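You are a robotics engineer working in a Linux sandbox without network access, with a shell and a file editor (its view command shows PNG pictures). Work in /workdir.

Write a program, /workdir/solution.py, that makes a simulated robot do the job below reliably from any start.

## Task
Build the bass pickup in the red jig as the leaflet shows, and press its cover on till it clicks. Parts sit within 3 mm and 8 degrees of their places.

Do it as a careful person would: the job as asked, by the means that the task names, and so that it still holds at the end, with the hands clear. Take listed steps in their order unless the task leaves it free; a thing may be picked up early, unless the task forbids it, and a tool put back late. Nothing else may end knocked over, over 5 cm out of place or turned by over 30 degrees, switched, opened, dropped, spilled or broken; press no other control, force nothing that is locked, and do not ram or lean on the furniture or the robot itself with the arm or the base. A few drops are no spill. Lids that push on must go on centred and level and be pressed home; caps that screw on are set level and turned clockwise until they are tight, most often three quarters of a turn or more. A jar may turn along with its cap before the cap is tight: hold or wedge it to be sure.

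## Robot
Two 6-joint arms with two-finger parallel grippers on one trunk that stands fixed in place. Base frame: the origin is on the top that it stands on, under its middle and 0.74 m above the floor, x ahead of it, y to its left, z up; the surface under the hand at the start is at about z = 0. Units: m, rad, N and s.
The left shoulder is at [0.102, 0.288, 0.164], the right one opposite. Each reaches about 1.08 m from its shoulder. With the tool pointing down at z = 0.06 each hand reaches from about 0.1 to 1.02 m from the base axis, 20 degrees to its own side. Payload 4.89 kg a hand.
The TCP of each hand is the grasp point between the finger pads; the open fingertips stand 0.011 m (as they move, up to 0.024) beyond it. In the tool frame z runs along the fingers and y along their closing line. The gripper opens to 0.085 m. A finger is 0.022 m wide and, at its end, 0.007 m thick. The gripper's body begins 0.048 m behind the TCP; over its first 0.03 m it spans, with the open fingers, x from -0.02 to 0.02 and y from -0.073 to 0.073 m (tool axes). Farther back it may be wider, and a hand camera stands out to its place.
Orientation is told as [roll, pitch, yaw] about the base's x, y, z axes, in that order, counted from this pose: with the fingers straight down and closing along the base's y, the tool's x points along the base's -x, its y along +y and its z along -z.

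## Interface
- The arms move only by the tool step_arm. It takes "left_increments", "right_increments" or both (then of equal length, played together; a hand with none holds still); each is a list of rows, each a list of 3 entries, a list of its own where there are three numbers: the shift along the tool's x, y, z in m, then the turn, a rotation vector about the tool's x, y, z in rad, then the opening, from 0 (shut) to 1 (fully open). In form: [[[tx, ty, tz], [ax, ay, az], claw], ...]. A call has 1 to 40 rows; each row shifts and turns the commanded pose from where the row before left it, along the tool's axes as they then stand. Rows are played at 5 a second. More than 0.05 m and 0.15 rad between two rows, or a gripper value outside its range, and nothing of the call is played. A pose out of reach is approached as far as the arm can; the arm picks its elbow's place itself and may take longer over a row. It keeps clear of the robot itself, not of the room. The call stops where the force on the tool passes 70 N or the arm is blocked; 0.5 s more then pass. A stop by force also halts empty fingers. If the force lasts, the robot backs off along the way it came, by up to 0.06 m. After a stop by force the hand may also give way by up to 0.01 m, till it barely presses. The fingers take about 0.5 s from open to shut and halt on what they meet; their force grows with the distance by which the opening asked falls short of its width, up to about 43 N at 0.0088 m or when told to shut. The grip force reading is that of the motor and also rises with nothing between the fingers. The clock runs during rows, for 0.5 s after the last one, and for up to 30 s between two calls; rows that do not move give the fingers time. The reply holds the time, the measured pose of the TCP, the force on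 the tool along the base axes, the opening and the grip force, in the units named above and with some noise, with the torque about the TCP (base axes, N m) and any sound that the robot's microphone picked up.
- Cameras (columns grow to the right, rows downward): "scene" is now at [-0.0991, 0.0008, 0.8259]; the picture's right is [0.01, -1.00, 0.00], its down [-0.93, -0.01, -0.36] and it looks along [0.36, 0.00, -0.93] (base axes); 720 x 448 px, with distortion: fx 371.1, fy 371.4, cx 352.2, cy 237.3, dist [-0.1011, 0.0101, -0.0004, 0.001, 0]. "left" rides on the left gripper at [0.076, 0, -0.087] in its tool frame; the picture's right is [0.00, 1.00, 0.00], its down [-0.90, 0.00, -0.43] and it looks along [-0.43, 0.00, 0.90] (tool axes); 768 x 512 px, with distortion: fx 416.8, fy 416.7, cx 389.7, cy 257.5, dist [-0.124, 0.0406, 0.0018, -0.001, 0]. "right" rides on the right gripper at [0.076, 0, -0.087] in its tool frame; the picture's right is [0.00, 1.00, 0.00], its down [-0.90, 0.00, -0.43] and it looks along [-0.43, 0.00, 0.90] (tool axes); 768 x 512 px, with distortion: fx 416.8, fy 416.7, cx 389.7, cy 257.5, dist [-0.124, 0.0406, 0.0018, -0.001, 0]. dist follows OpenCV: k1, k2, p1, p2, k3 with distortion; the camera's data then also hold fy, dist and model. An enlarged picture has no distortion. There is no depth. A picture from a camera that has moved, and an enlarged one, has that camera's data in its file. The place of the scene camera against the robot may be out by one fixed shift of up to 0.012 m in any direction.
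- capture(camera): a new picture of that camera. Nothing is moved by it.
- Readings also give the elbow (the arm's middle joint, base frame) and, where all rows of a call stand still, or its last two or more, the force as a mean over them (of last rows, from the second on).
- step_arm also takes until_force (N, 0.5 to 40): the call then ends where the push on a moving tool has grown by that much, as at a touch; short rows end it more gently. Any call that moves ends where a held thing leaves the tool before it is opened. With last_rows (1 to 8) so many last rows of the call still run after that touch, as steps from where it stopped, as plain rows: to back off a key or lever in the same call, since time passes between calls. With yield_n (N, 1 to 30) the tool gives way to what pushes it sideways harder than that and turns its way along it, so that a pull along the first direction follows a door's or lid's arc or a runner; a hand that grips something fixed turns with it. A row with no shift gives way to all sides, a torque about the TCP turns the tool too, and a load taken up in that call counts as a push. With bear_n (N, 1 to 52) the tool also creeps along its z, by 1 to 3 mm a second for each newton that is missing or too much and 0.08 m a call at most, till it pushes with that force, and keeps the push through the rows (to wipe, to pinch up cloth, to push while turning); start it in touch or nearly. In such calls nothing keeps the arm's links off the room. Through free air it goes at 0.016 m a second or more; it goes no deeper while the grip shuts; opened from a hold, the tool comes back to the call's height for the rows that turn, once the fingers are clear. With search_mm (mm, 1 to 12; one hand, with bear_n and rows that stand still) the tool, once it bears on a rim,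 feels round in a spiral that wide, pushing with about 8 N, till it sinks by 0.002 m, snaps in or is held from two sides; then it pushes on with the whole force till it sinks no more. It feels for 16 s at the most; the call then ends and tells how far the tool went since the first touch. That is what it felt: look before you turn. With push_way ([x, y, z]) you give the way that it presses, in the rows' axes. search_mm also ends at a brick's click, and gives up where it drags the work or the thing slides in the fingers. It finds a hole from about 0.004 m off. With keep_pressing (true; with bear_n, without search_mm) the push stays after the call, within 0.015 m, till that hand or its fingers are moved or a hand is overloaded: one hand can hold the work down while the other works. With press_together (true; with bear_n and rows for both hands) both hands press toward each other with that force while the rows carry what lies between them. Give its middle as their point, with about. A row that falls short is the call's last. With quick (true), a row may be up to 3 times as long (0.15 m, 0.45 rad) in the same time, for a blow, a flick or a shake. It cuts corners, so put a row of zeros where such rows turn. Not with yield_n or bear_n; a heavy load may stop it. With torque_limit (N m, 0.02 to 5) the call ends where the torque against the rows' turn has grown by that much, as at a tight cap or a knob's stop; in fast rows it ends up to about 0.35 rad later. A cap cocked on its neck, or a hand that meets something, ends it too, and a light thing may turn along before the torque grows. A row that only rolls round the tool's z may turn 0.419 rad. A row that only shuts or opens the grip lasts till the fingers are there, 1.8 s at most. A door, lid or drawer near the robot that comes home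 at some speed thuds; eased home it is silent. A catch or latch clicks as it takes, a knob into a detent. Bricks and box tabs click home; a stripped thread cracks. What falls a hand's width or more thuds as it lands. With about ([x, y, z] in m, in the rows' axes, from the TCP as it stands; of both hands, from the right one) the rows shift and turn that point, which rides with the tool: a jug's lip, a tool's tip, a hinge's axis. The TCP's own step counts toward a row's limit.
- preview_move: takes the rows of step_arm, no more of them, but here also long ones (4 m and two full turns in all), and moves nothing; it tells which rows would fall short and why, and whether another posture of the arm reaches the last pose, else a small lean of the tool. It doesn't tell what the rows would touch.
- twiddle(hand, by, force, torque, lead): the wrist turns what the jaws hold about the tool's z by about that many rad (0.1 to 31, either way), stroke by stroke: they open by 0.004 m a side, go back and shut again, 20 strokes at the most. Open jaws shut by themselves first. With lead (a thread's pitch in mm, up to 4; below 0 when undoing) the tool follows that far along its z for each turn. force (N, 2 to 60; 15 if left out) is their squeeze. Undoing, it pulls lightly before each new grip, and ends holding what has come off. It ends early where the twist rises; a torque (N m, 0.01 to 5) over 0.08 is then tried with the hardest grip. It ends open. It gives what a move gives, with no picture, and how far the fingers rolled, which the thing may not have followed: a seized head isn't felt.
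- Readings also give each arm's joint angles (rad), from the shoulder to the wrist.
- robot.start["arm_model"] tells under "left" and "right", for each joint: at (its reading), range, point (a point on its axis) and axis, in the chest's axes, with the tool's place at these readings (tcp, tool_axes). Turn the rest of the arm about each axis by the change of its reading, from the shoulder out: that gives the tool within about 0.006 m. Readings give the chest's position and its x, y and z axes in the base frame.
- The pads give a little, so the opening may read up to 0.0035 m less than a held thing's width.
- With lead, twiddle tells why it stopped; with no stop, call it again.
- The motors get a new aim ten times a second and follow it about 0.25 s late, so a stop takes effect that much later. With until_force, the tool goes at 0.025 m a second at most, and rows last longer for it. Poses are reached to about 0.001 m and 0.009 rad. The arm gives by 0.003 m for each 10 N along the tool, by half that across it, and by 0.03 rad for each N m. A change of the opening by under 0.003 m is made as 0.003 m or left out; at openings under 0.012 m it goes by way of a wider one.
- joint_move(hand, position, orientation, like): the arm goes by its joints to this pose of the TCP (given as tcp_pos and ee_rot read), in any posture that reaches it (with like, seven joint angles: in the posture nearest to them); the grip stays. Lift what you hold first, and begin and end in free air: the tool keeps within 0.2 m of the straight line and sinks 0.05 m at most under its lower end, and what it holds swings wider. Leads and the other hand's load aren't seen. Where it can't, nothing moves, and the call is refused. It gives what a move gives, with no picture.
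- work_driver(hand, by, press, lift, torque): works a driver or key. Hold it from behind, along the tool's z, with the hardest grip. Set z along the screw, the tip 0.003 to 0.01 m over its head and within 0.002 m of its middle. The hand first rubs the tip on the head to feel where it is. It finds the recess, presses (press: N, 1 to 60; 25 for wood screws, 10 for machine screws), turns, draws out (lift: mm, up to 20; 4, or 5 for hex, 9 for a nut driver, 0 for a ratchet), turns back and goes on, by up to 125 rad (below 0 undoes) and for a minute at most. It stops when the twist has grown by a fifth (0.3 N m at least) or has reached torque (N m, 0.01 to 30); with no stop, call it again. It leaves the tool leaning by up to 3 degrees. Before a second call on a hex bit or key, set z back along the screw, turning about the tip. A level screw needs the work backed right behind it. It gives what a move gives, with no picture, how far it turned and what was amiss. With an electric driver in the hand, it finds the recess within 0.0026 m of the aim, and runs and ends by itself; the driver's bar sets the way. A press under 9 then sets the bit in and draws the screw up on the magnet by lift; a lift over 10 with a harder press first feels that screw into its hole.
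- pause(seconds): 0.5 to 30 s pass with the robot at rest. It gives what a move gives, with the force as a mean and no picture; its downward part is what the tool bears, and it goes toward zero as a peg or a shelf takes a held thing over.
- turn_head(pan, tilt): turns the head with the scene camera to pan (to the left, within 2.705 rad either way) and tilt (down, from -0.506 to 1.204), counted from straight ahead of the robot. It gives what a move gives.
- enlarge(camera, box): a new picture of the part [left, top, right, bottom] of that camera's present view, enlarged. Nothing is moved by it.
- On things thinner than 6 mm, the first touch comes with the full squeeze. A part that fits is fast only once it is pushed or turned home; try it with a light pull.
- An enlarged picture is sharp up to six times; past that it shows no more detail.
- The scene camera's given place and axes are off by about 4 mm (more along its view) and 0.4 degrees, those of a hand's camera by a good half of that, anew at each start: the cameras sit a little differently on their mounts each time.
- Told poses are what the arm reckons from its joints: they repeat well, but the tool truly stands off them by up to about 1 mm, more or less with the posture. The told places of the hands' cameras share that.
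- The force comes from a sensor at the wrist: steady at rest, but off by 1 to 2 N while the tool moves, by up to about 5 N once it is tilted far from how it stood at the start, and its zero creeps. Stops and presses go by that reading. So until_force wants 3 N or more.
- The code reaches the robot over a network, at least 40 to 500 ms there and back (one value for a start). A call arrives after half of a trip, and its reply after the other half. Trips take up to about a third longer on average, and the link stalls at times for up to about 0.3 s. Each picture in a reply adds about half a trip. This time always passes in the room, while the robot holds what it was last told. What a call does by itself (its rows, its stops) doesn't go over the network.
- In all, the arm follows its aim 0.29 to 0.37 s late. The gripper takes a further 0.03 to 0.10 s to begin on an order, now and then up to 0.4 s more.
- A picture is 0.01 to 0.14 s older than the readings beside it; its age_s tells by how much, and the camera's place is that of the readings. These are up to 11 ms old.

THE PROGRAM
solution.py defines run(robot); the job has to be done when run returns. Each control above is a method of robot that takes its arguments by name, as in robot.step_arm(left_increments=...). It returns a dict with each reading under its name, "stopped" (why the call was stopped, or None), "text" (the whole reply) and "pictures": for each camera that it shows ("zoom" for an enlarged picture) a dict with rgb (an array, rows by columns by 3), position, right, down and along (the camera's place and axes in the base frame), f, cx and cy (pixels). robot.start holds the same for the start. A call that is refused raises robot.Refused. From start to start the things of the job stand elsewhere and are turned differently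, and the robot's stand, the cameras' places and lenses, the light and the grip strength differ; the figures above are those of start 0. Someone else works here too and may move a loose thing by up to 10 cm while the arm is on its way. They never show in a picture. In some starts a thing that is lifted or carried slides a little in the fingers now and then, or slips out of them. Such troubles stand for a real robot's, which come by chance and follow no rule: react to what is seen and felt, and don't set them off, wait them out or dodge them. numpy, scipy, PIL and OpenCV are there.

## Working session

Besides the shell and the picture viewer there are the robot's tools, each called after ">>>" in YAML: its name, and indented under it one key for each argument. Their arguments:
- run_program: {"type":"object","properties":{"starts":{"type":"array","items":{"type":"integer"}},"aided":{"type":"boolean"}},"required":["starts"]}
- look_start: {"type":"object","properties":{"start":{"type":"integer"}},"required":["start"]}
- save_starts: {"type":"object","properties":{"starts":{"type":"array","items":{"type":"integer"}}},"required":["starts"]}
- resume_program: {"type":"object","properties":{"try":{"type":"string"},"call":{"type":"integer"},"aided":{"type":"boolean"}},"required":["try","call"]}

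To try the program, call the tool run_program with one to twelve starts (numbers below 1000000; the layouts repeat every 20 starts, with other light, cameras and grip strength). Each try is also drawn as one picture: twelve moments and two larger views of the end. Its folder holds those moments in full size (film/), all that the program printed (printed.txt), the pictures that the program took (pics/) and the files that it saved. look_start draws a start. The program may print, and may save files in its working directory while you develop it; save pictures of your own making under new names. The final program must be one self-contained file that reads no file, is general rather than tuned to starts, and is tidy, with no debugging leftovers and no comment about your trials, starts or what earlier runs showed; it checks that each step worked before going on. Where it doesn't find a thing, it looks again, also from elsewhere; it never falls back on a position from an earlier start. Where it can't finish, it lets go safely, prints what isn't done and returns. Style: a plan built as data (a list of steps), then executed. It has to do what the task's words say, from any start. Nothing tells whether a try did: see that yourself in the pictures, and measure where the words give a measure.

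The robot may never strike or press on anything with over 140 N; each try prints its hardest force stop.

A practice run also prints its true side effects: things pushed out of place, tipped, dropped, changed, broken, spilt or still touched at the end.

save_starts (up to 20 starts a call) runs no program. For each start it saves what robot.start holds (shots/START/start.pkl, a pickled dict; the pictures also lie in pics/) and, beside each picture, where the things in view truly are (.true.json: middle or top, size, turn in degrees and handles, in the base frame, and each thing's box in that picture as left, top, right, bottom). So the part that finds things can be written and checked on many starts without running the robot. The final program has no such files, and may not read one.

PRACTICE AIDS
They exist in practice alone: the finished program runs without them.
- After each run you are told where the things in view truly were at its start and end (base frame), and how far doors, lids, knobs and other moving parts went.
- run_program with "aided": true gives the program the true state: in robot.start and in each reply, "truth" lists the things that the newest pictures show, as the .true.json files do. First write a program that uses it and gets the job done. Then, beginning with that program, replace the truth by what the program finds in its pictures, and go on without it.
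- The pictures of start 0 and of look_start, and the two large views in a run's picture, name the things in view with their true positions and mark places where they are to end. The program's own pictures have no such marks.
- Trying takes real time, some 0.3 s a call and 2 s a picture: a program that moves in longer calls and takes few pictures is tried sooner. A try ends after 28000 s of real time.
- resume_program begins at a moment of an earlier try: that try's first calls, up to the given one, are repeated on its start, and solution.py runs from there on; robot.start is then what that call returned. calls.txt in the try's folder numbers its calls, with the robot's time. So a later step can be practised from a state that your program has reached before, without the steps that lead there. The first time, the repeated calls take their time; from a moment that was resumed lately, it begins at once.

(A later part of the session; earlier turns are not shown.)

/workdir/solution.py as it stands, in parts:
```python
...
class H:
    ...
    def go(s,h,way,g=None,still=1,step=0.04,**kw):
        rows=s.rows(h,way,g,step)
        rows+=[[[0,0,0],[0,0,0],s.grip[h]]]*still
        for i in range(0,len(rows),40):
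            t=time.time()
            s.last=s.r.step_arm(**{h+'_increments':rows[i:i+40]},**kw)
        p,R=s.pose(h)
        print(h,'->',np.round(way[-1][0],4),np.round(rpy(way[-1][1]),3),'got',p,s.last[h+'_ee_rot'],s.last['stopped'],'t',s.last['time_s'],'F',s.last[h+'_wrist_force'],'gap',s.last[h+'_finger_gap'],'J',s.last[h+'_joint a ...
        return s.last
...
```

>>> run_program:
  starts: [0,1,2,3,4,5,6,7,8,9]
  aided: true

```text
start 0: the program ran to its end; ended at 10 s after 12 calls; force stops 0; side effects: none; picture: runs/005_start0/film.png
truly, at the start (base frame, m): brass baseplate middle [0.285, 0.233, 0.027], turned -87.0 degrees; maple spacer middle [0.192, 0.27, 0.02], turned -90.0 degrees; alnico bar middle [0.19, 0.2, 0.02], turned -90.0 degrees; wound coil middle [0.402, -0.11, 0.012], turned 89.0 degrees; wound coil middle [0.31, -0.085, 0.015], turned -90.0 degrees; pole piece middle [0.153, 0.01, 0.005], turned 89.0 degrees; pickup cover middle [0.362, 0.265, 0.02], turned -90.0 degrees; orange t-shirt middle [0.429, 0.532, 0.037], its own corners (two of the hem, then the upper outer ends) [[0.438, 0.616, 0.002], [0.455, 0.524, 0.002], [0.328, 0.515, 0.001], [0.503, 0.59, 0.001]], the middle of its top edge [0.366, 0.437, 0.002], 17% lying open; pickup leaflet middle [0.525, 0.14, 0.133], turned -90.0 degrees; yellow duster middle [0.382, -0.358, 0.022], its own corners [[0.504, -0.339, 0.021], [0.442, -0.365, 0.0], [0.274, -0.343, 0.002], [0.249, -0.364, 0.025]], 20% lying open; pickup jig middle [0.28, 0.09, 0.016], turned -90.0 degrees; pickup job board middle [0.28, 0.09, 0.009], turned -90.0 degrees
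truly, at the end (base frame, m): brass baseplate middle [0.285, 0.233, 0.027], turned -87.0 degrees; maple spacer middle [0.192, 0.27, 0.02], turned -90.0 degrees; alnico bar middle [0.19, 0.2, 0.02], turned -90.0 degrees; wound coil middle [0.402, -0.11, 0.012], turned 89.0 degrees; wound coil middle [0.31, -0.085, 0.015], turned -90.0 degrees; pole piece middle [0.268, -0.066, 0.02], turned -127.0 degrees; pole piece middle [0.045, -0.109, 0.011], turned 96.0 degrees; pole piece middle [0.12, -0.12, 0.011], turned -19.0 degrees; pole piece middle [0.153, 0.01, 0.005], turned 89.0 degrees; pole piece middle [0.231, -0.032, 0.02], turned 38.0 degrees; pole piece middle [0.037, -0.081, 0.011], turned -132.0 degrees; pole piece middle [0.163, -0.258, 0.011], turned 66.0 degrees; pickup cover middle [0.362, 0.265, 0.02], turned -90.0 degrees; yellow duster middle [0.382, -0.358, 0.022], its own corners [[0.504, -0.339, 0.021], [0.442, -0.365, 0.0], [0.274, -0.343, 0.002], [0.249, -0.364, 0.025]], 20% lying open; pickup jig middle [0.28, 0.09, 0.016], turned -90.0 degrees; pickup job board middle [0.28, 0.09, 0.009], turned -90.0 degrees
[0.4929, 0.4158, 0.2937] [0.55, -0.1117, 0.2799] [0.012, 1.197]
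left -> [0.55 0.4  0.4 ] [0. 0. 0.] got [0.5497 0.4003 0.4002] [0.0, 0.002, -0.002] None t 1.8 F [-0.2, 0.1, 0.3] gap 0.0852 J [-0.236, -0.038, 0.0, 1.471, 1.431, 1.571, -0.237] []
right -> [ 0.55 -0.4   0.4 ] [0. 0. 0.] got [ 0.55   -0.3998  0.4006] [0.002, 0.0, -0.002] None t 4.9 F [0.6, 0.9, -0.3] gap 0.0852 J [-0.237, -0.038, 0.0, 1.473, 1.433, 1.569, -0.236] []
right -> [ 0.3  -0.15  0.25] [0.  0.1 0. ] got [ 0.2991 -0.1502  0.2482] [-0.003, 0.096, 0.003] None t 9.7 F [0.0, 1.0, 0.3] gap 0.0852 J [0.438, -0.318, 0.0, 2.068, 1.662, 1.534, 0.433] []
8 poles

start 1: the program ran to its end; ended at 12 s after 12 calls; force stops 0; side effects: none; picture: runs/005_start1/film.png
truly, at the start (base frame, m): brass baseplate middle [0.325, 0.215, 0.027], turned -90.0 degrees; maple spacer middle [0.242, 0.265, 0.02], turned -90.0 degrees; maple spacer middle [0.242, 0.22, 0.02], turned -90.0 degrees; alnico bar middle [0.24, 0.15, 0.02], turned -90.0 degrees; wound coil middle [0.415, -0.135, 0.015], turned -90.0 degrees; wound coil middle [0.36, -0.135, 0.015], turned -90.0 degrees; pole piece middle [0.226, -0.116, 0.02], turned 126.0 degrees; pole piece middle [0.127, -0.09, 0.011], turned -104.0 degrees; pole piece middle [0.129, -0.212, 0.011], turned -69.0 degrees; pole piece middle [0.23, -0.212, 0.02], turned -74.0 degrees; pole piece middle [0.17, -0.106, 0.011], turned -175.0 degrees; pole piece middle [0.224, -0.036, 0.02], turned 24.0 degrees; pole piece middle [0.088, -0.159, 0.011], turned 131.0 degrees; pickup cover middle [0.412, 0.215, 0.02], turned -90.0 degrees; pickup leaflet middle [0.568, 0.071, 0.133], turned -90.0 degrees; yellow duster middle [0.432, -0.408, 0.022], its own corners [[0.554, -0.389, 0.021], [0.492, -0.415, 0.0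], [0.324, -0.393, 0.002], [0.299, -0.414, 0.025]], 20% lying open
truly, at the end (base frame, m): brass baseplate middle [0.325, 0.215, 0.027], turned -90.0 degrees; maple spacer middle [0.242, 0.265, 0.02], turned -90.0 degrees; maple spacer middle [0.242, 0.22, 0.02], turned -90.0 degrees; alnico bar middle [0.24, 0.15, 0.02], turned -90.0 degrees; wound coil middle [0.415, -0.135, 0.015], turned -90.0 degrees; wound coil middle [0.36, -0.135, 0.015], turned -90.0 degrees; pole piece middle [0.226, -0.116, 0.02], turned 126.0 degrees; pole piece middle [0.127, -0.09, 0.011], turned -104.0 degrees; pole piece middle [0.129, -0.212, 0.011], turned -69.0 degrees; pole piece middle [0.23, -0.212, 0.02], turned -74.0 degrees; pole piece middle [0.17, -0.106, 0.011], turned -175.0 degrees; pole piece middle [0.224, -0.036, 0.02], turned 24.0 degrees; pole piece middle [0.199, -0.282, 0.011], turned -81.0 degrees; pole piece middle [0.088, -0.159, 0.011], turned 131.0 degrees; pickup cover middle [0.412, 0.215, 0.02], turned -90.0 degrees; pickup jig middle [0.33, 0.04, 0.016], turned -90.0 degrees
[0.5309, 0.1819, 0.3023] [0.6039, -0.3835, 0.2716] [0.124, 1.166]
left -> [0.55 0.4  0.4 ] [0. 0. 0.] got [0.5501 0.4005 0.4002] [-0.002, 0.0, 0.0] None t 2.6 F [0.1, 0.1, -0.6] gap 0.0852 J [-0.237, -0.04, 0.0, 1.473, 1.435, 1.569, -0.239] []
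right -> [ 0.55 -0.4   0.4 ] [0. 0. 0.] got [ 0.5503 -0.3996  0.4002] [-0.002, 0.0, 0.0] None t 4.6 F [0.7, 0.2, 0.2] gap 0.0852 J [-0.234, -0.038, 0.0, 1.473, 1.435, 1.573, -0.234] []
right -> [ 0.3  -0.15  0.25] [0.  0.1 0. ] got [ 0.2992 -0.1501  0.2502] [0.005, 0.096, -0.002] None t 11.3 F [0.7, -0.4, 0.7] gap 0.0852 J [0.433, -0.323, 0.0, 2.066, 1.658, 1.525, 0.431] []
8 poles

start 2: the program ran to its end; ended at 12 s after 12 calls; force stops 0; side effects: none; picture: runs/005_start2/film.png
truly, at the start (base frame, m): brass baseplate middle [0.325, 0.215, 0.027], turned -90.0 degrees; maple spacer middle [0.242, 0.265, 0.02], turned -90.0 degrees; maple spacer middle [0.242, 0.22, 0.02], turned -90.0 degrees; alnico bar middle [0.24, 0.15, 0.02], turned -90.0 degrees; wound coil middle [0.435, -0.093, 0.015], turned 71.0 degrees; wound coil middle [0.372, -0.173, 0.015], turned 74.0 degrees; pickup cover middle [0.412, 0.215, 0.02], turned -90.0 degrees; pickup leaflet middle [0.575, 0.09, 0.133], turned -90.0 degrees; yellow duster middle [0.432, -0.408, 0.022], its own corners [[0.554, -0.389, 0.021], [0.492, -0.415, 0.0], [0.324, -0.393, 0.002], [0.299, -0.414, 0.025]], 20% lying open; orange t-shirt middle [0.479, 0.482, 0.037], its own corners (two of the hem, then the upper outer ends) [[0.488, 0.566, 0.002], [0.505, 0.474, 0.002], [0.378, 0.465, 0.001], [0.553, 0.54, 0.001]], the middle of its top edge [0.416, 0.387, 0.002], 17% lying open; pickup jig middle [0.33, 0.04, 0.016], turned -90.0 degrees; pickup job board middle [0.33, 0.04, 0.009], turned -90.0 degrees
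truly, at the end (base frame, m): brass baseplate middle [0.325, 0.215, 0.027], turned -90.0 degrees; maple spacer middle [0.242, 0.265, 0.02], turned -90.0 degrees; maple spacer middle [0.242, 0.22, 0.02], turned -90.0 degrees; alnico bar middle [0.24, 0.15, 0.02], turned -90.0 degrees; wound coil middle [0.435, -0.093, 0.015], turned 71.0 degrees; wound coil middle [0.372, -0.173, 0.015], turned 74.0 degrees; pole piece middle [0.188, -0.012, 0.011], turned 65.0 degrees; pole piece middle [0.163, -0.077, 0.011], turned -29.0 degrees; pole piece middle [0.134, -0.217, 0.011], turned 103.0 degrees; pole piece middle [0.282, -0.214, 0.02], turned 61.0 degrees; pole piece middle [0.168, -0.111, 0.011], turned 85.0 degrees; pole piece middle [0.228, -0.019, 0.02], turned 124.0 degrees; pole piece middle [0.171, -0.243, 0.011], turned -103.0 degrees; pole piece middle [0.277, -0.291, 0.011], turned 93.0 degrees; pickup cover middle [0.412, 0.215, 0.02], turned -90.0 degrees; pickup jig middle [0.33, 0.04, 0.016], turned -90.0 degrees
[0.5195, 0.2108, 0.3351] [0.6618, -0.3546, 0.2701] [-0.459, 1.012]
left -> [0.55 0.4  0.4 ] [0. 0. 0.] got [0.55   0.4001 0.3996] [-0.002, 0.0, -0.002] None t 2.2 F [0.3, 0.7, 0.1] gap 0.0853 J [-0.237, -0.04, 0.0, 1.475, 1.435, 1.569, -0.239] []
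right -> [ 0.55 -0.4   0.4 ] [0. 0. 0.] got [ 0.5496 -0.4     0.4   ] [-0.002, -0.002, 0.001] None t 4.7 F [0.3, 0.0, -0.3] gap 0.0853 J [-0.236, -0.04, 0.0, 1.475, 1.436, 1.573, -0.236] []
right -> [ 0.3  -0.15  0.25] [0.  0.1 0. ] got [ 0.3005 -0.1499  0.2508] [0.002, 0.101, -0.002] None t 11.9 F [-0.2, -0.3, -0.3] gap 0.0853 J [0.431, -0.318, 0.0, 2.059, 1.653, 1.527, 0.431] []
8 poles

start 3: the program ran to its end; ended at 12 s after 12 calls; force stops 0; side effects: none; picture: runs/005_start3/film.png
truly, at the start (base frame, m): brass baseplate middle [0.275, 0.115, 0.027], turned -90.0 degrees; maple spacer middle [0.192, 0.165, 0.02], turned -90.0 degrees; maple spacer middle [0.192, 0.12, 0.02], turned -90.0 degrees; alnico bar middle [0.19, 0.05, 0.02], turned -90.0 degrees; wound coil middle [0.365, -0.235, 0.015], turned -90.0 degrees; wound coil middle [0.31, -0.235, 0.015], turned -90.0 degrees; pole piece middle [0.17, -0.098, 0.02], turned 75.0 degrees; pole piece middle [0.117, -0.247, 0.011], turned -109.0 degrees; pole piece middle [0.137, -0.241, 0.005], turned 104.0 degrees; pole piece middle [0.13, -0.086, 0.011], turned -21.0 degrees; pickup cover middle [0.362, 0.115, 0.02], turned -90.0 degrees; yellow duster middle [0.382, -0.508, 0.022], its own corners [[0.504, -0.489, 0.021], [0.442, -0.514, 0.0], [0.274, -0.492, 0.002], [0.249, -0.514, 0.025]], 20% lying open; pickup leaflet middle [0.528, -0.006, 0.133], turned -92.0 degrees; pickup jig middle [0.28, -0.06, 0.016], turned -90.0 degrees; pickup job board middle [0.28, -0.06, 0.009], turned -90.0 degrees
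truly, at the end (base frame, m): brass baseplate middle [0.275, 0.115, 0.027], turned -90.0 degrees; maple spacer middle [0.192, 0.165, 0.02], turned -90.0 degrees; maple spacer middle [0.192, 0.12, 0.02], turned -90.0 degrees; alnico bar middle [0.19, 0.05, 0.02], turned -90.0 degrees; wound coil middle [0.365, -0.235, 0.015], turned -90.0 degrees; wound coil middle [0.31, -0.235, 0.015], turned -90.0 degrees; pole piece middle [0.17, -0.098, 0.02], turned 75.0 degrees; pole piece middle [0.124, -0.115, 0.011], turned 93.0 degrees; pole piece middle [0.117, -0.247, 0.011], turned -109.0 degrees; pole piece middle [0.137, -0.241, 0.005], turned 104.0 degrees; pole piece middle [0.13, -0.086, 0.011], turned -21.0 degrees; pole piece middle [0.196, -0.11, 0.02], turned -55.0 degrees; pole piece middle [0.144, -0.263, 0.005], turned -89.0 degrees; pole piece middle [0.227, -0.326, 0.011], turned -161.0 degrees; pickup cover middle [0.362, 0.115, 0.02], turned -90.0 degrees; pickup jig middle [0.28, -0.06, 0.016], turned -90.0 degrees
[0.3885, -0.0039, 0.3552] [0.4314, -0.4203, 0.2708] [-0.248, 1.157]
left -> [0.55 0.4  0.4 ] [0. 0. 0.] got [0.5497 0.4002 0.3999] [-0.002, -0.002, -0.002] None t 3.6 F [-0.8, -0.7, 0.0] gap 0.0851 J [-0.237, -0.042, 0.0, 1.477, 1.436, 1.569, -0.239] []
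right -> [ 0.55 -0.4   0.4 ] [0. 0. 0.] got [ 0.5498 -0.4     0.3997] [0.0, 0.004, 0.002] None t 6.0 F [0.1, -0.6, 0.3] gap 0.0851 J [-0.236, -0.038, 0.0, 1.473, 1.431, 1.573, -0.237] []
right -> [ 0.3  -0.15  0.25] [0.  0.1 0. ] got [ 0.3004 -0.1497  0.2494] [0.0, 0.094, 0.0] None t 11.6 F [0.5, -0.3, -0.2] gap 0.0851 J [0.436, -0.318, 0.0, 2.065, 1.663, 1.531, 0.435] []
8 poles

start 4: the program ran to its end; ended at 15 s after 12 calls; force stops 0; side effects: none; picture: runs/005_start4/film.png
truly, at the start (base frame, m): brass baseplate middle [0.325, 0.215, 0.027], turned -90.0 degrees; maple spacer middle [0.242, 0.265, 0.02], turned -90.0 degrees; maple spacer middle [0.242, 0.22, 0.02], turned -90.0 degrees; alnico bar middle [0.24, 0.15, 0.02], turned -90.0 degrees; wound coil middle [0.458, -0.18, 0.011], turned -103.0 degrees; wound coil middle [0.36, -0.135, 0.015], turned -90.0 degrees; pole piece middle [0.19, -0.321, 0.011], turned 35.0 degrees; pole piece middle [0.271, -0.232, 0.005], turned 180.0 degrees; pickup cover middle [0.412, 0.215, 0.02], turned -90.0 degrees; pickup leaflet middle [0.593, 0.171, 0.133], turned -91.0 degrees; yellow duster middle [0.432, -0.408, 0.022], its own corners [[0.554, -0.389, 0.021], [0.492, -0.415, 0.0], [0.324, -0.393, 0.002], [0.299, -0.414, 0.025]], 20% lying open; pickup jig middle [0.33, 0.04, 0.016], turned -90.0 degrees; pickup job board middle [0.33, 0.04, 0.009], turned -90.0 degrees; orange t-shirt middle [0.479, 0.482, 0.037], its own corners (two of the hem, then the upper outer ends) [[0.488, 0.566, 0.002], [0.505, 0.474, 0.002], [0.378, 0.465, 0.001], [0.553, 0.54, 0.001]], the middle of its top edge [0.416, 0.387, 0.002], 17% lying open
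truly, at the end (base frame, m): brass baseplate middle [0.325, 0.215, 0.027], turned -90.0 degrees; maple spacer middle [0.242, 0.265, 0.02], turned -90.0 degrees; maple spacer middle [0.242, 0.22, 0.02], turned -90.0 degrees; alnico bar middle [0.24, 0.15, 0.02], turned -90.0 degrees; wound coil middle [0.458, -0.18, 0.011], turned -103.0 degrees; wound coil middle [0.36, -0.135, 0.015], turned -90.0 degrees; pole piece middle [0.153, 0.001, 0.011], turned -35.0 degrees; pole piece middle [0.242, 0.01, 0.02], turned 59.0 degrees; pole piece middle [0.19, -0.321, 0.011], turned 35.0 degrees; pole piece middle [0.249, -0.256, 0.011], turned 161.0 degrees; pole piece middle [0.142, -0.106, 0.011], turned 150.0 degrees; pole piece middle [0.222, -0.27, 0.011], turned -12.0 degrees; pole piece middle [0.271, -0.232, 0.005], turned 180.0 degrees; pickup cover middle [0.412, 0.215, 0.02], turned -90.0 degrees; pickup jig middle [0.33, 0.04, 0.016], turned -90.0 degrees; pickup job board middle [0.33, 0.04, 0.009], turned -90.0 degrees
[0.538, 0.158, 0.2643] [0.5127, -0.2278, 0.2791] [-0.087, 1.126]
left -> [0.55 0.4  0.4 ] [0. 0. 0.] got [0.5494 0.4006 0.3996] [-0.002, 0.0, 0.0] None t 3.1 F [-0.2, -0.6, -0.2] gap 0.0851 J [-0.237, -0.04, 0.0, 1.477, 1.435, 1.569, -0.239] []
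right -> [ 0.55 -0.4   0.4 ] [0. 0. 0.] got [ 0.5496 -0.4     0.4001] [0.002, 0.0, -0.002] None t 5.9 F [-0.6, 0.8, -0.3] gap 0.0851 J [-0.237, -0.04, 0.0, 1.473, 1.433, 1.569, -0.236] []
right -> [ 0.3  -0.15  0.25] [0.  0.1 0. ] got [ 0.2995 -0.1504  0.2497] [-0.007, 0.098, 0.002] None t 14.3 F [0.0, -0.6, 0.6] gap 0.0851 J [0.438, -0.316, 0.0, 2.061, 1.653, 1.536, 0.435] []
8 poles

start 5: the program ran to its end; ended at 11 s after 12 calls; force stops 0; side effects: none; picture: runs/005_start5/film.png
truly, at the start (base frame, m): brass baseplate middle [0.325, 0.215, 0.027], turned -90.0 degrees; maple spacer middle [0.242, 0.265, 0.02], turned -90.0 degrees; maple spacer middle [0.242, 0.22, 0.02], turned -90.0 degrees; alnico bar middle [0.24, 0.15, 0.02], turned -90.0 degrees; wound coil middle [0.339, -0.123, 0.015], turned 84.0 degrees; wound coil middle [0.501, -0.18, 0.006], turned 137.0 degrees; pole piece middle [0.252, 0.002, 0.02], turned -15.0 degrees; pole piece middle [0.221, 0.013, 0.02], turned 91.0 degrees; pole piece middle [0.246, -0.029, 0.02], turned 60.0 degrees; pole piece middle [0.14, -0.14, 0.011], turned -105.0 degrees; pickup cover middle [0.412, 0.215, 0.02], turned -90.0 degrees; pickup leaflet middle [0.562, 0.089, 0.133], turned -90.0 degrees; yellow duster middle [0.432, -0.408, 0.022], its own corners [[0.554, -0.389, 0.021], [0.492, -0.415, 0.0], [0.324, -0.393, 0.002], [0.299, -0.414, 0.025]], 20% lying open; pickup jig middle [0.33, 0.04, 0.016], turned -90.0 degrees; pickup job board middle [0.33, 0.04, 0.009], turned -90.0 degrees; orange t-shirt middle [0.479, 0.482, 0.037], its own corners (two of the hem, then the upper outer ends) [[0.488, 0.566, 0.002], [0.505, 0.474, 0.002], [0.378, 0.465, 0.001], [0.553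, 0.54, 0.001]], the middle of its top edge [0.416, 0.387, 0.002], 17% lying open
truly, at the end (base frame, m): brass baseplate middle [0.325, 0.215, 0.027], turned -90.0 degrees; maple spacer middle [0.242, 0.265, 0.02], turned -90.0 degrees; maple spacer middle [0.242, 0.22, 0.02], turned -90.0 degrees; alnico bar middle [0.24, 0.15, 0.02], turned -90.0 degrees; wound coil middle [0.339, -0.123, 0.015], turned 84.0 degrees; wound coil middle [0.501, -0.18, 0.006], turned 137.0 degrees; pole piece middle [0.252, 0.002, 0.02], turned -15.0 degrees; pole piece middle [0.207, -0.109, 0.011], turned -146.0 degrees; pole piece middle [0.221, -0.233, 0.011], turned -130.0 degrees; pole piece middle [0.266, -0.203, 0.02], turned 16.0 degrees; pole piece middle [0.221, 0.013, 0.02], turned 91.0 degrees; pole piece middle [0.246, -0.029, 0.02], turned 60.0 degrees; pole piece middle [0.155, -0.268, 0.011], turned 144.0 degrees; pole piece middle [0.14, -0.14, 0.011], turned -105.0 degrees; pickup cover middle [0.412, 0.215, 0.02], turned -90.0 degrees; pickup jig middle [0.33, 0.04, 0.016], turned -90.0 degrees
[0.5286, 0.1883, 0.2648] [0.5737, -0.2654, 0.2783] [-0.356, 1.082]
left -> [0.55 0.4  0.4 ] [0. 0. 0.] got [0.5498 0.4001 0.4003] [-0.004, -0.001, 0.0] None t 2.7 F [0.9, 0.2, -0.2] gap 0.0852 J [-0.237, -0.04, 0.0, 1.473, 1.433, 1.567, -0.237] []
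right -> [ 0.55 -0.4   0.4 ] [0. 0. 0.] got [ 0.5498 -0.4001  0.4001] [0.002, 0.0, -0.002] None t 5.1 F [0.3, 0.1, -0.3] gap 0.0852 J [-0.237, -0.04, 0.0, 1.473, 1.435, 1.569, -0.236] []
right -> [ 0.3  -0.15  0.25] [0.  0.1 0. ] got [ 0.2994 -0.1516  0.2495] [0.0, 0.096, 0.005] None t 11.1 F [0.7, 0.0, 0.0] gap 0.0852 J [0.431, -0.323, 0.0, 2.068, 1.658, 1.531, 0.426] []
8 poles

start 6: the program crashed; ended at 0 s after 0 calls; force stops 0; side effects: none; picture: runs/005_start6/film.png
truly, at the start (base frame, m): brass baseplate middle [0.327, 0.192, 0.027], turned -113.0 degrees; maple spacer middle [0.242, 0.265, 0.02], turned -90.0 degrees; maple spacer middle [0.242, 0.22, 0.02], turned -90.0 degrees; alnico bar middle [0.24, 0.15, 0.02], turned -90.0 degrees; wound coil middle [0.415, -0.135, 0.015], turned -90.0 degrees; wound coil middle [0.348, -0.178, 0.015], turned -69.0 degrees; pole piece middle [0.174, 0.006, 0.011], turned 167.0 degrees; pole piece middle [0.145, -0.003, 0.011], turned -137.0 degrees; pole piece middle [0.219, -0.132, 0.02], turned 130.0 degrees; pole piece middle [0.319, -0.058, 0.02], turned 161.0 degrees; pole piece middle [0.273, -0.08, 0.02], turned -73.0 degrees; pole piece middle [0.27, -0.277, 0.011], turned 143.0 degrees; pickup cover middle [0.412, 0.215, 0.02], turned -90.0 degrees; pickup leaflet middle [0.583, 0.121, 0.133], turned -92.0 degrees; yellow duster middle [0.432, -0.408, 0.022], its own corners [[0.554, -0.389, 0.021], [0.492, -0.415, 0.0], [0.324, -0.393, 0.002], [0.299, -0.414, 0.025]], 20% lying open; pickup jig middle [0.33, 0.04, 0.016], turned -90.0 degrees
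truly, at the end (base frame, m): brass baseplate middle [0.327, 0.192, 0.027], turned -113.0 degrees; maple spacer middle [0.242, 0.265, 0.02], turned -90.0 degrees; maple spacer middle [0.242, 0.22, 0.02], turned -90.0 degrees; alnico bar middle [0.24, 0.15, 0.02], turned -90.0 degrees; wound coil middle [0.415, -0.135, 0.015], turned -90.0 degrees; wound coil middle [0.348, -0.178, 0.015], turned -69.0 degrees; pole piece middle [0.174, 0.006, 0.011], turned 167.0 degrees; pole piece middle [0.145, -0.003, 0.011], turned -137.0 degrees; pole piece middle [0.219, -0.132, 0.02], turned 130.0 degrees; pole piece middle [0.319, -0.058, 0.02], turned 161.0 degrees; pole piece middle [0.273, -0.08, 0.02], turned -73.0 degrees; pole piece middle [0.27, -0.277, 0.011], turned 143.0 degrees; pickup cover middle [0.412, 0.215, 0.02], turned -90.0 degrees; pickup leaflet middle [0.583, 0.121, 0.133], turned -92.0 degrees; yellow duster middle [0.432, -0.408, 0.022], its own corners [[0.554, -0.389, 0.021], [0.492, -0.415, 0.0], [0.324, -0.393, 0.002], [0.299, -0.414, 0.025]], 20% lying open; pickup jig middle [0.33, 0.04, 0.016], turned -90.0 degrees
Traceback (most recent call last):
  File "solution.py", line 48, in run
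    print(robot.start['left_tcp_pos'],robot.start['right_tcp_pos'],robot.start['head pan, tilt'])
                                                                   ~~~~~~~~~~~^^^^^^^^^^^^^^^^^^
KeyError: 'head pan, tilt'

start 7: the program ran to its end; ended at 11 s after 12 calls; force stops 0; side effects: none; picture: runs/005_start7/film.png
truly, at the start (base frame, m): brass baseplate middle [0.225, 0.265, 0.027], turned -90.0 degrees; alnico bar middle [0.14, 0.2, 0.02], turned -90.0 degrees; wound coil middle [0.353, -0.118, 0.014], turned 1.0 degrees; wound coil middle [0.258, -0.129, 0.015], turned 89.0 degrees; pole piece middle [0.183, -0.196, 0.011], turned 157.0 degrees; pole piece middle [0.116, -0.181, 0.005], turned 180.0 degrees; pole piece middle [0.152, -0.182, 0.005], turned -180.0 degrees; pole piece middle [0.128, -0.198, 0.011], turned 74.0 degrees; pickup cover middle [0.312, 0.249, 0.02], turned -114.0 degrees; orange t-shirt middle [0.379, 0.532, 0.037], its own corners (two of the hem, then the upper outer ends) [[0.388, 0.616, 0.002], [0.405, 0.524, 0.002], [0.278, 0.515, 0.001], [0.453, 0.59, 0.001]], the middle of its top edge [0.316, 0.437, 0.002], 17% lying open; pickup leaflet middle [0.479, 0.176, 0.133], turned -92.0 degrees; yellow duster middle [0.332, -0.358, 0.022], its own corners [[0.454, -0.339, 0.021], [0.392, -0.365, 0.0], [0.224, -0.343, 0.002], [0.199, -0.364, 0.025]], 20% lying open
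truly, at the end (base frame, m): brass baseplate middle [0.225, 0.265, 0.027], turned -90.0 degrees; alnico bar middle [0.14, 0.2, 0.02], turned -90.0 degrees; wound coil middle [0.353, -0.118, 0.014], turned 1.0 degrees; wound coil middle [0.258, -0.129, 0.015], turned 89.0 degrees; pole piece middle [0.077, -0.073, 0.011], turned 30.0 degrees; pole piece middle [0.183, -0.196, 0.011], turned 157.0 degrees; pole piece middle [0.116, -0.181, 0.005], turned 180.0 degrees; pole piece middle [0.161, 0.013, 0.02], turned 20.0 degrees; pole piece middle [0.147, 0.056, 0.02], turned -68.0 degrees; pole piece middle [0.152, -0.182, 0.005], turned -180.0 degrees; pole piece middle [0.128, -0.198, 0.011], turned 74.0 degrees; pickup cover middle [0.312, 0.249, 0.02], turned -114.0 degrees; yellow duster middle [0.332, -0.358, 0.022], its own corners [[0.454, -0.339, 0.021], [0.392, -0.365, 0.0], [0.224, -0.343, 0.002], [0.199, -0.364, 0.025]], 20% lying open; pickup jig middle [0.23, 0.09, 0.016], turned -90.0 degrees; pickup job board middle [0.23, 0.09, 0.009], turned -90.0 degrees; pickup leaflet middle [0.479, 0.176, 0.133], turned -92.0 degrees
[0.6329, 0.4707, 0.2582] [0.5525, -0.094, 0.2855] [0.201, 1.194]
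left -> [0.55 0.4  0.4 ] [0. 0. 0.] got [0.5496 0.4004 0.3995] [0.0, 0.0, 0.0] None t 2.2 F [0.8, 0.0, 0.0] gap 0.0851 J [-0.237, -0.04, 0.0, 1.477, 1.436, 1.571, -0.237] []
right -> [ 0.55 -0.4   0.4 ] [0. 0. 0.] got [ 0.5501 -0.3993  0.4002] [0.002, 0.0, 0.0] None t 5.2 F [0.4, -0.3, -0.1] gap 0.0851 J [-0.236, -0.038, 0.0, 1.473, 1.433, 1.569, -0.236] []
right -> [ 0.3  -0.15  0.25] [0.  0.1 0. ] got [ 0.3    -0.1504  0.2492] [-0.002, 0.1, -0.002] None t 11.0 F [0.6, -0.6, 0.4] gap 0.0851 J [0.435, -0.318, 0.0, 2.063, 1.655, 1.531, 0.435] []
7 poles

start 8: the program crashed; ended at 0 s after 0 calls; force stops 0; side effects: none; picture: runs/005_start8/film.png
truly, at the start (base frame, m): brass baseplate middle [0.325, 0.165, 0.027], turned -90.0 degrees; maple spacer middle [0.242, 0.17, 0.02], turned -90.0 degrees; alnico bar middle [0.24, 0.1, 0.02], turned -90.0 degrees; wound coil middle [0.463, -0.218, 0.012], turned -25.0 degrees; wound coil middle [0.34, -0.222, 0.015], turned 102.0 degrees; pickup cover middle [0.425, 0.093, 0.02], turned -85.0 degrees; pickup leaflet middle [0.575, 0.04, 0.133], turned -90.0 degrees; yellow duster middle [0.432, -0.458, 0.022], its own corners [[0.554, -0.439, 0.021], [0.492, -0.464, 0.0], [0.324, -0.442, 0.002], [0.299, -0.464, 0.025]], 20% lying open; pickup jig middle [0.33, -0.01, 0.016], turned -90.0 degrees; pickup job board middle [0.33, -0.01, 0.009], turned -90.0 degrees
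truly, at the end (base frame, m): brass baseplate middle [0.325, 0.165, 0.027], turned -90.0 degrees; maple spacer middle [0.242, 0.17, 0.02], turned -90.0 degrees; alnico bar middle [0.24, 0.1, 0.02], turned -90.0 degrees; wound coil middle [0.463, -0.218, 0.012], turned -25.0 degrees; wound coil middle [0.34, -0.222, 0.015], turned 102.0 degrees; pickup cover middle [0.425, 0.093, 0.02], turned -85.0 degrees; pickup leaflet middle [0.575, 0.04, 0.133], turned -90.0 degrees; yellow duster middle [0.432, -0.458, 0.022], its own corners [[0.554, -0.439, 0.021], [0.492, -0.464, 0.0], [0.324, -0.442, 0.002], [0.299, -0.464, 0.025]], 20% lying open; pickup jig middle [0.33, -0.01, 0.016], turned -90.0 degrees; pickup job board middle [0.33, -0.01, 0.009], turned -90.0 degrees
Traceback (most recent call last):
  File "solution.py", line 48, in run
    print(robot.start['left_tcp_pos'],robot.start['right_tcp_pos'],robot.start['head pan, tilt'])
                                                                   ~~~~~~~~~~~^^^^^^^^^^^^^^^^^^
KeyError: 'head pan, tilt'

start 9: the program ran to its end; ended at 10 s after 12 calls; force stops 0; side effects: none; picture: runs/005_start9/film.png
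truly, at the start (base frame, m): brass baseplate middle [0.325, 0.215, 0.027], turned -90.0 degrees; maple spacer middle [0.242, 0.265, 0.02], turned -90.0 degrees; maple spacer middle [0.242, 0.22, 0.02], turned -90.0 degrees; alnico bar middle [0.24, 0.15, 0.02], turned -90.0 degrees; wound coil middle [0.418, -0.029, 0.015], turned 84.0 degrees; wound coil middle [0.354, -0.171, 0.015], turned 92.0 degrees; pole piece middle [0.433, -0.257, 0.011], turned -15.0 degrees; pickup cover middle [0.412, 0.215, 0.02], turned -90.0 degrees; pickup leaflet middle [0.583, 0.071, 0.133], turned -96.0 degrees; yellow duster middle [0.432, -0.408, 0.022], its own corners [[0.554, -0.389, 0.021], [0.492, -0.415, 0.0], [0.324, -0.393, 0.002], [0.299, -0.414, 0.025]], 20% lying open; pickup jig middle [0.33, 0.04, 0.016], turned -90.0 degrees; pickup job board middle [0.33, 0.04, 0.009], turned -90.0 degrees; orange t-shirt middle [0.479, 0.482, 0.037], its own corners (two of the hem, then the upper outer ends) [[0.488, 0.566, 0.002], [0.505, 0.474, 0.002], [0.378, 0.465, 0.001], [0.553, 0.54, 0.001]], the middle of its top edge [0.416, 0.387, 0.002], 17% lying open
truly, at the end (base frame, m): brass baseplate middle [0.325, 0.215, 0.027], turned -90.0 degrees; maple spacer middle [0.242, 0.265, 0.02], turned -90.0 degrees; maple spacer middle [0.242, 0.22, 0.02], turned -90.0 degrees; alnico bar middle [0.24, 0.15, 0.02], turned -90.0 degrees; wound coil middle [0.418, -0.029, 0.015], turned 84.0 degrees; wound coil middle [0.354, -0.171, 0.015], turned 92.0 degrees; pole piece middle [0.253, -0.053, 0.02], turned -166.0 degrees; pole piece middle [0.151, -0.056, 0.011], turned -25.0 degrees; pole piece middle [0.125, -0.179, 0.011], turned 125.0 degrees; pole piece middle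 [0.233, -0.216, 0.02], turned -19.0 degrees; pole piece middle [0.121, -0.086, 0.011], turned -55.0 degrees; pole piece middle [0.218, -0.08, 0.02], turned 172.0 degrees; pole piece middle [0.095, -0.171, 0.011], turned 97.0 degrees; pole piece middle [0.433, -0.257, 0.011], turned -15.0 degrees; pickup cover middle [0.412, 0.215, 0.02], turned -90.0 degrees; pickup jig middle [0.33, 0.04, 0.016], turned -90.0 degrees
[0.538, 0.1599, 0.264] [0.494, -0.2656, 0.3287] [0.293, 1.127]
left -> [0.55 0.4  0.4 ] [0. 0. 0.] got [0.5489 0.4001 0.3999] [-0.002, 0.002, 0.0] None t 2.9 F [-0.2, -0.5, 0.1] gap 0.0851 J [-0.237, -0.042, 0.0, 1.475, 1.433, 1.569, -0.239] []
right -> [ 0.55 -0.4   0.4 ] [0. 0. 0.] got [ 0.5495 -0.4003  0.4   ] [0.002, 0.0, 0.0] None t 4.8 F [-0.3, 0.1, -0.5] gap 0.0851 J [-0.237, -0.04, 0.0, 1.475, 1.433, 1.569, -0.237] []
right -> [ 0.3  -0.15  0.25] [0.  0.1 0. ] got [ 0.3003 -0.1499  0.2492] [0.0, 0.099, -0.002] None t 10.0 F [-0.2, 0.6, -0.4] gap 0.0851 J [0.435, -0.316, 0.0, 2.065, 1.658, 1.529, 0.435] []
8 poles
```

```bash
cd /workdir; sed -i "s/    print(robot.start\['left_tcp_pos'\].*//; s/^        print(h,'->'/        if s.last['stopped']: print(h,'->'/" solution.py; grep -n "print" solution.py | cut -c1-100
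```

```text
31:        if s.last['stopped']: print(h,'->',np.round(way[-1][0],4),np.round(rpy(way[-1][1]),3),'go
61:    print(sum(k[0]=='pole piece' for k in T),'poles')
```

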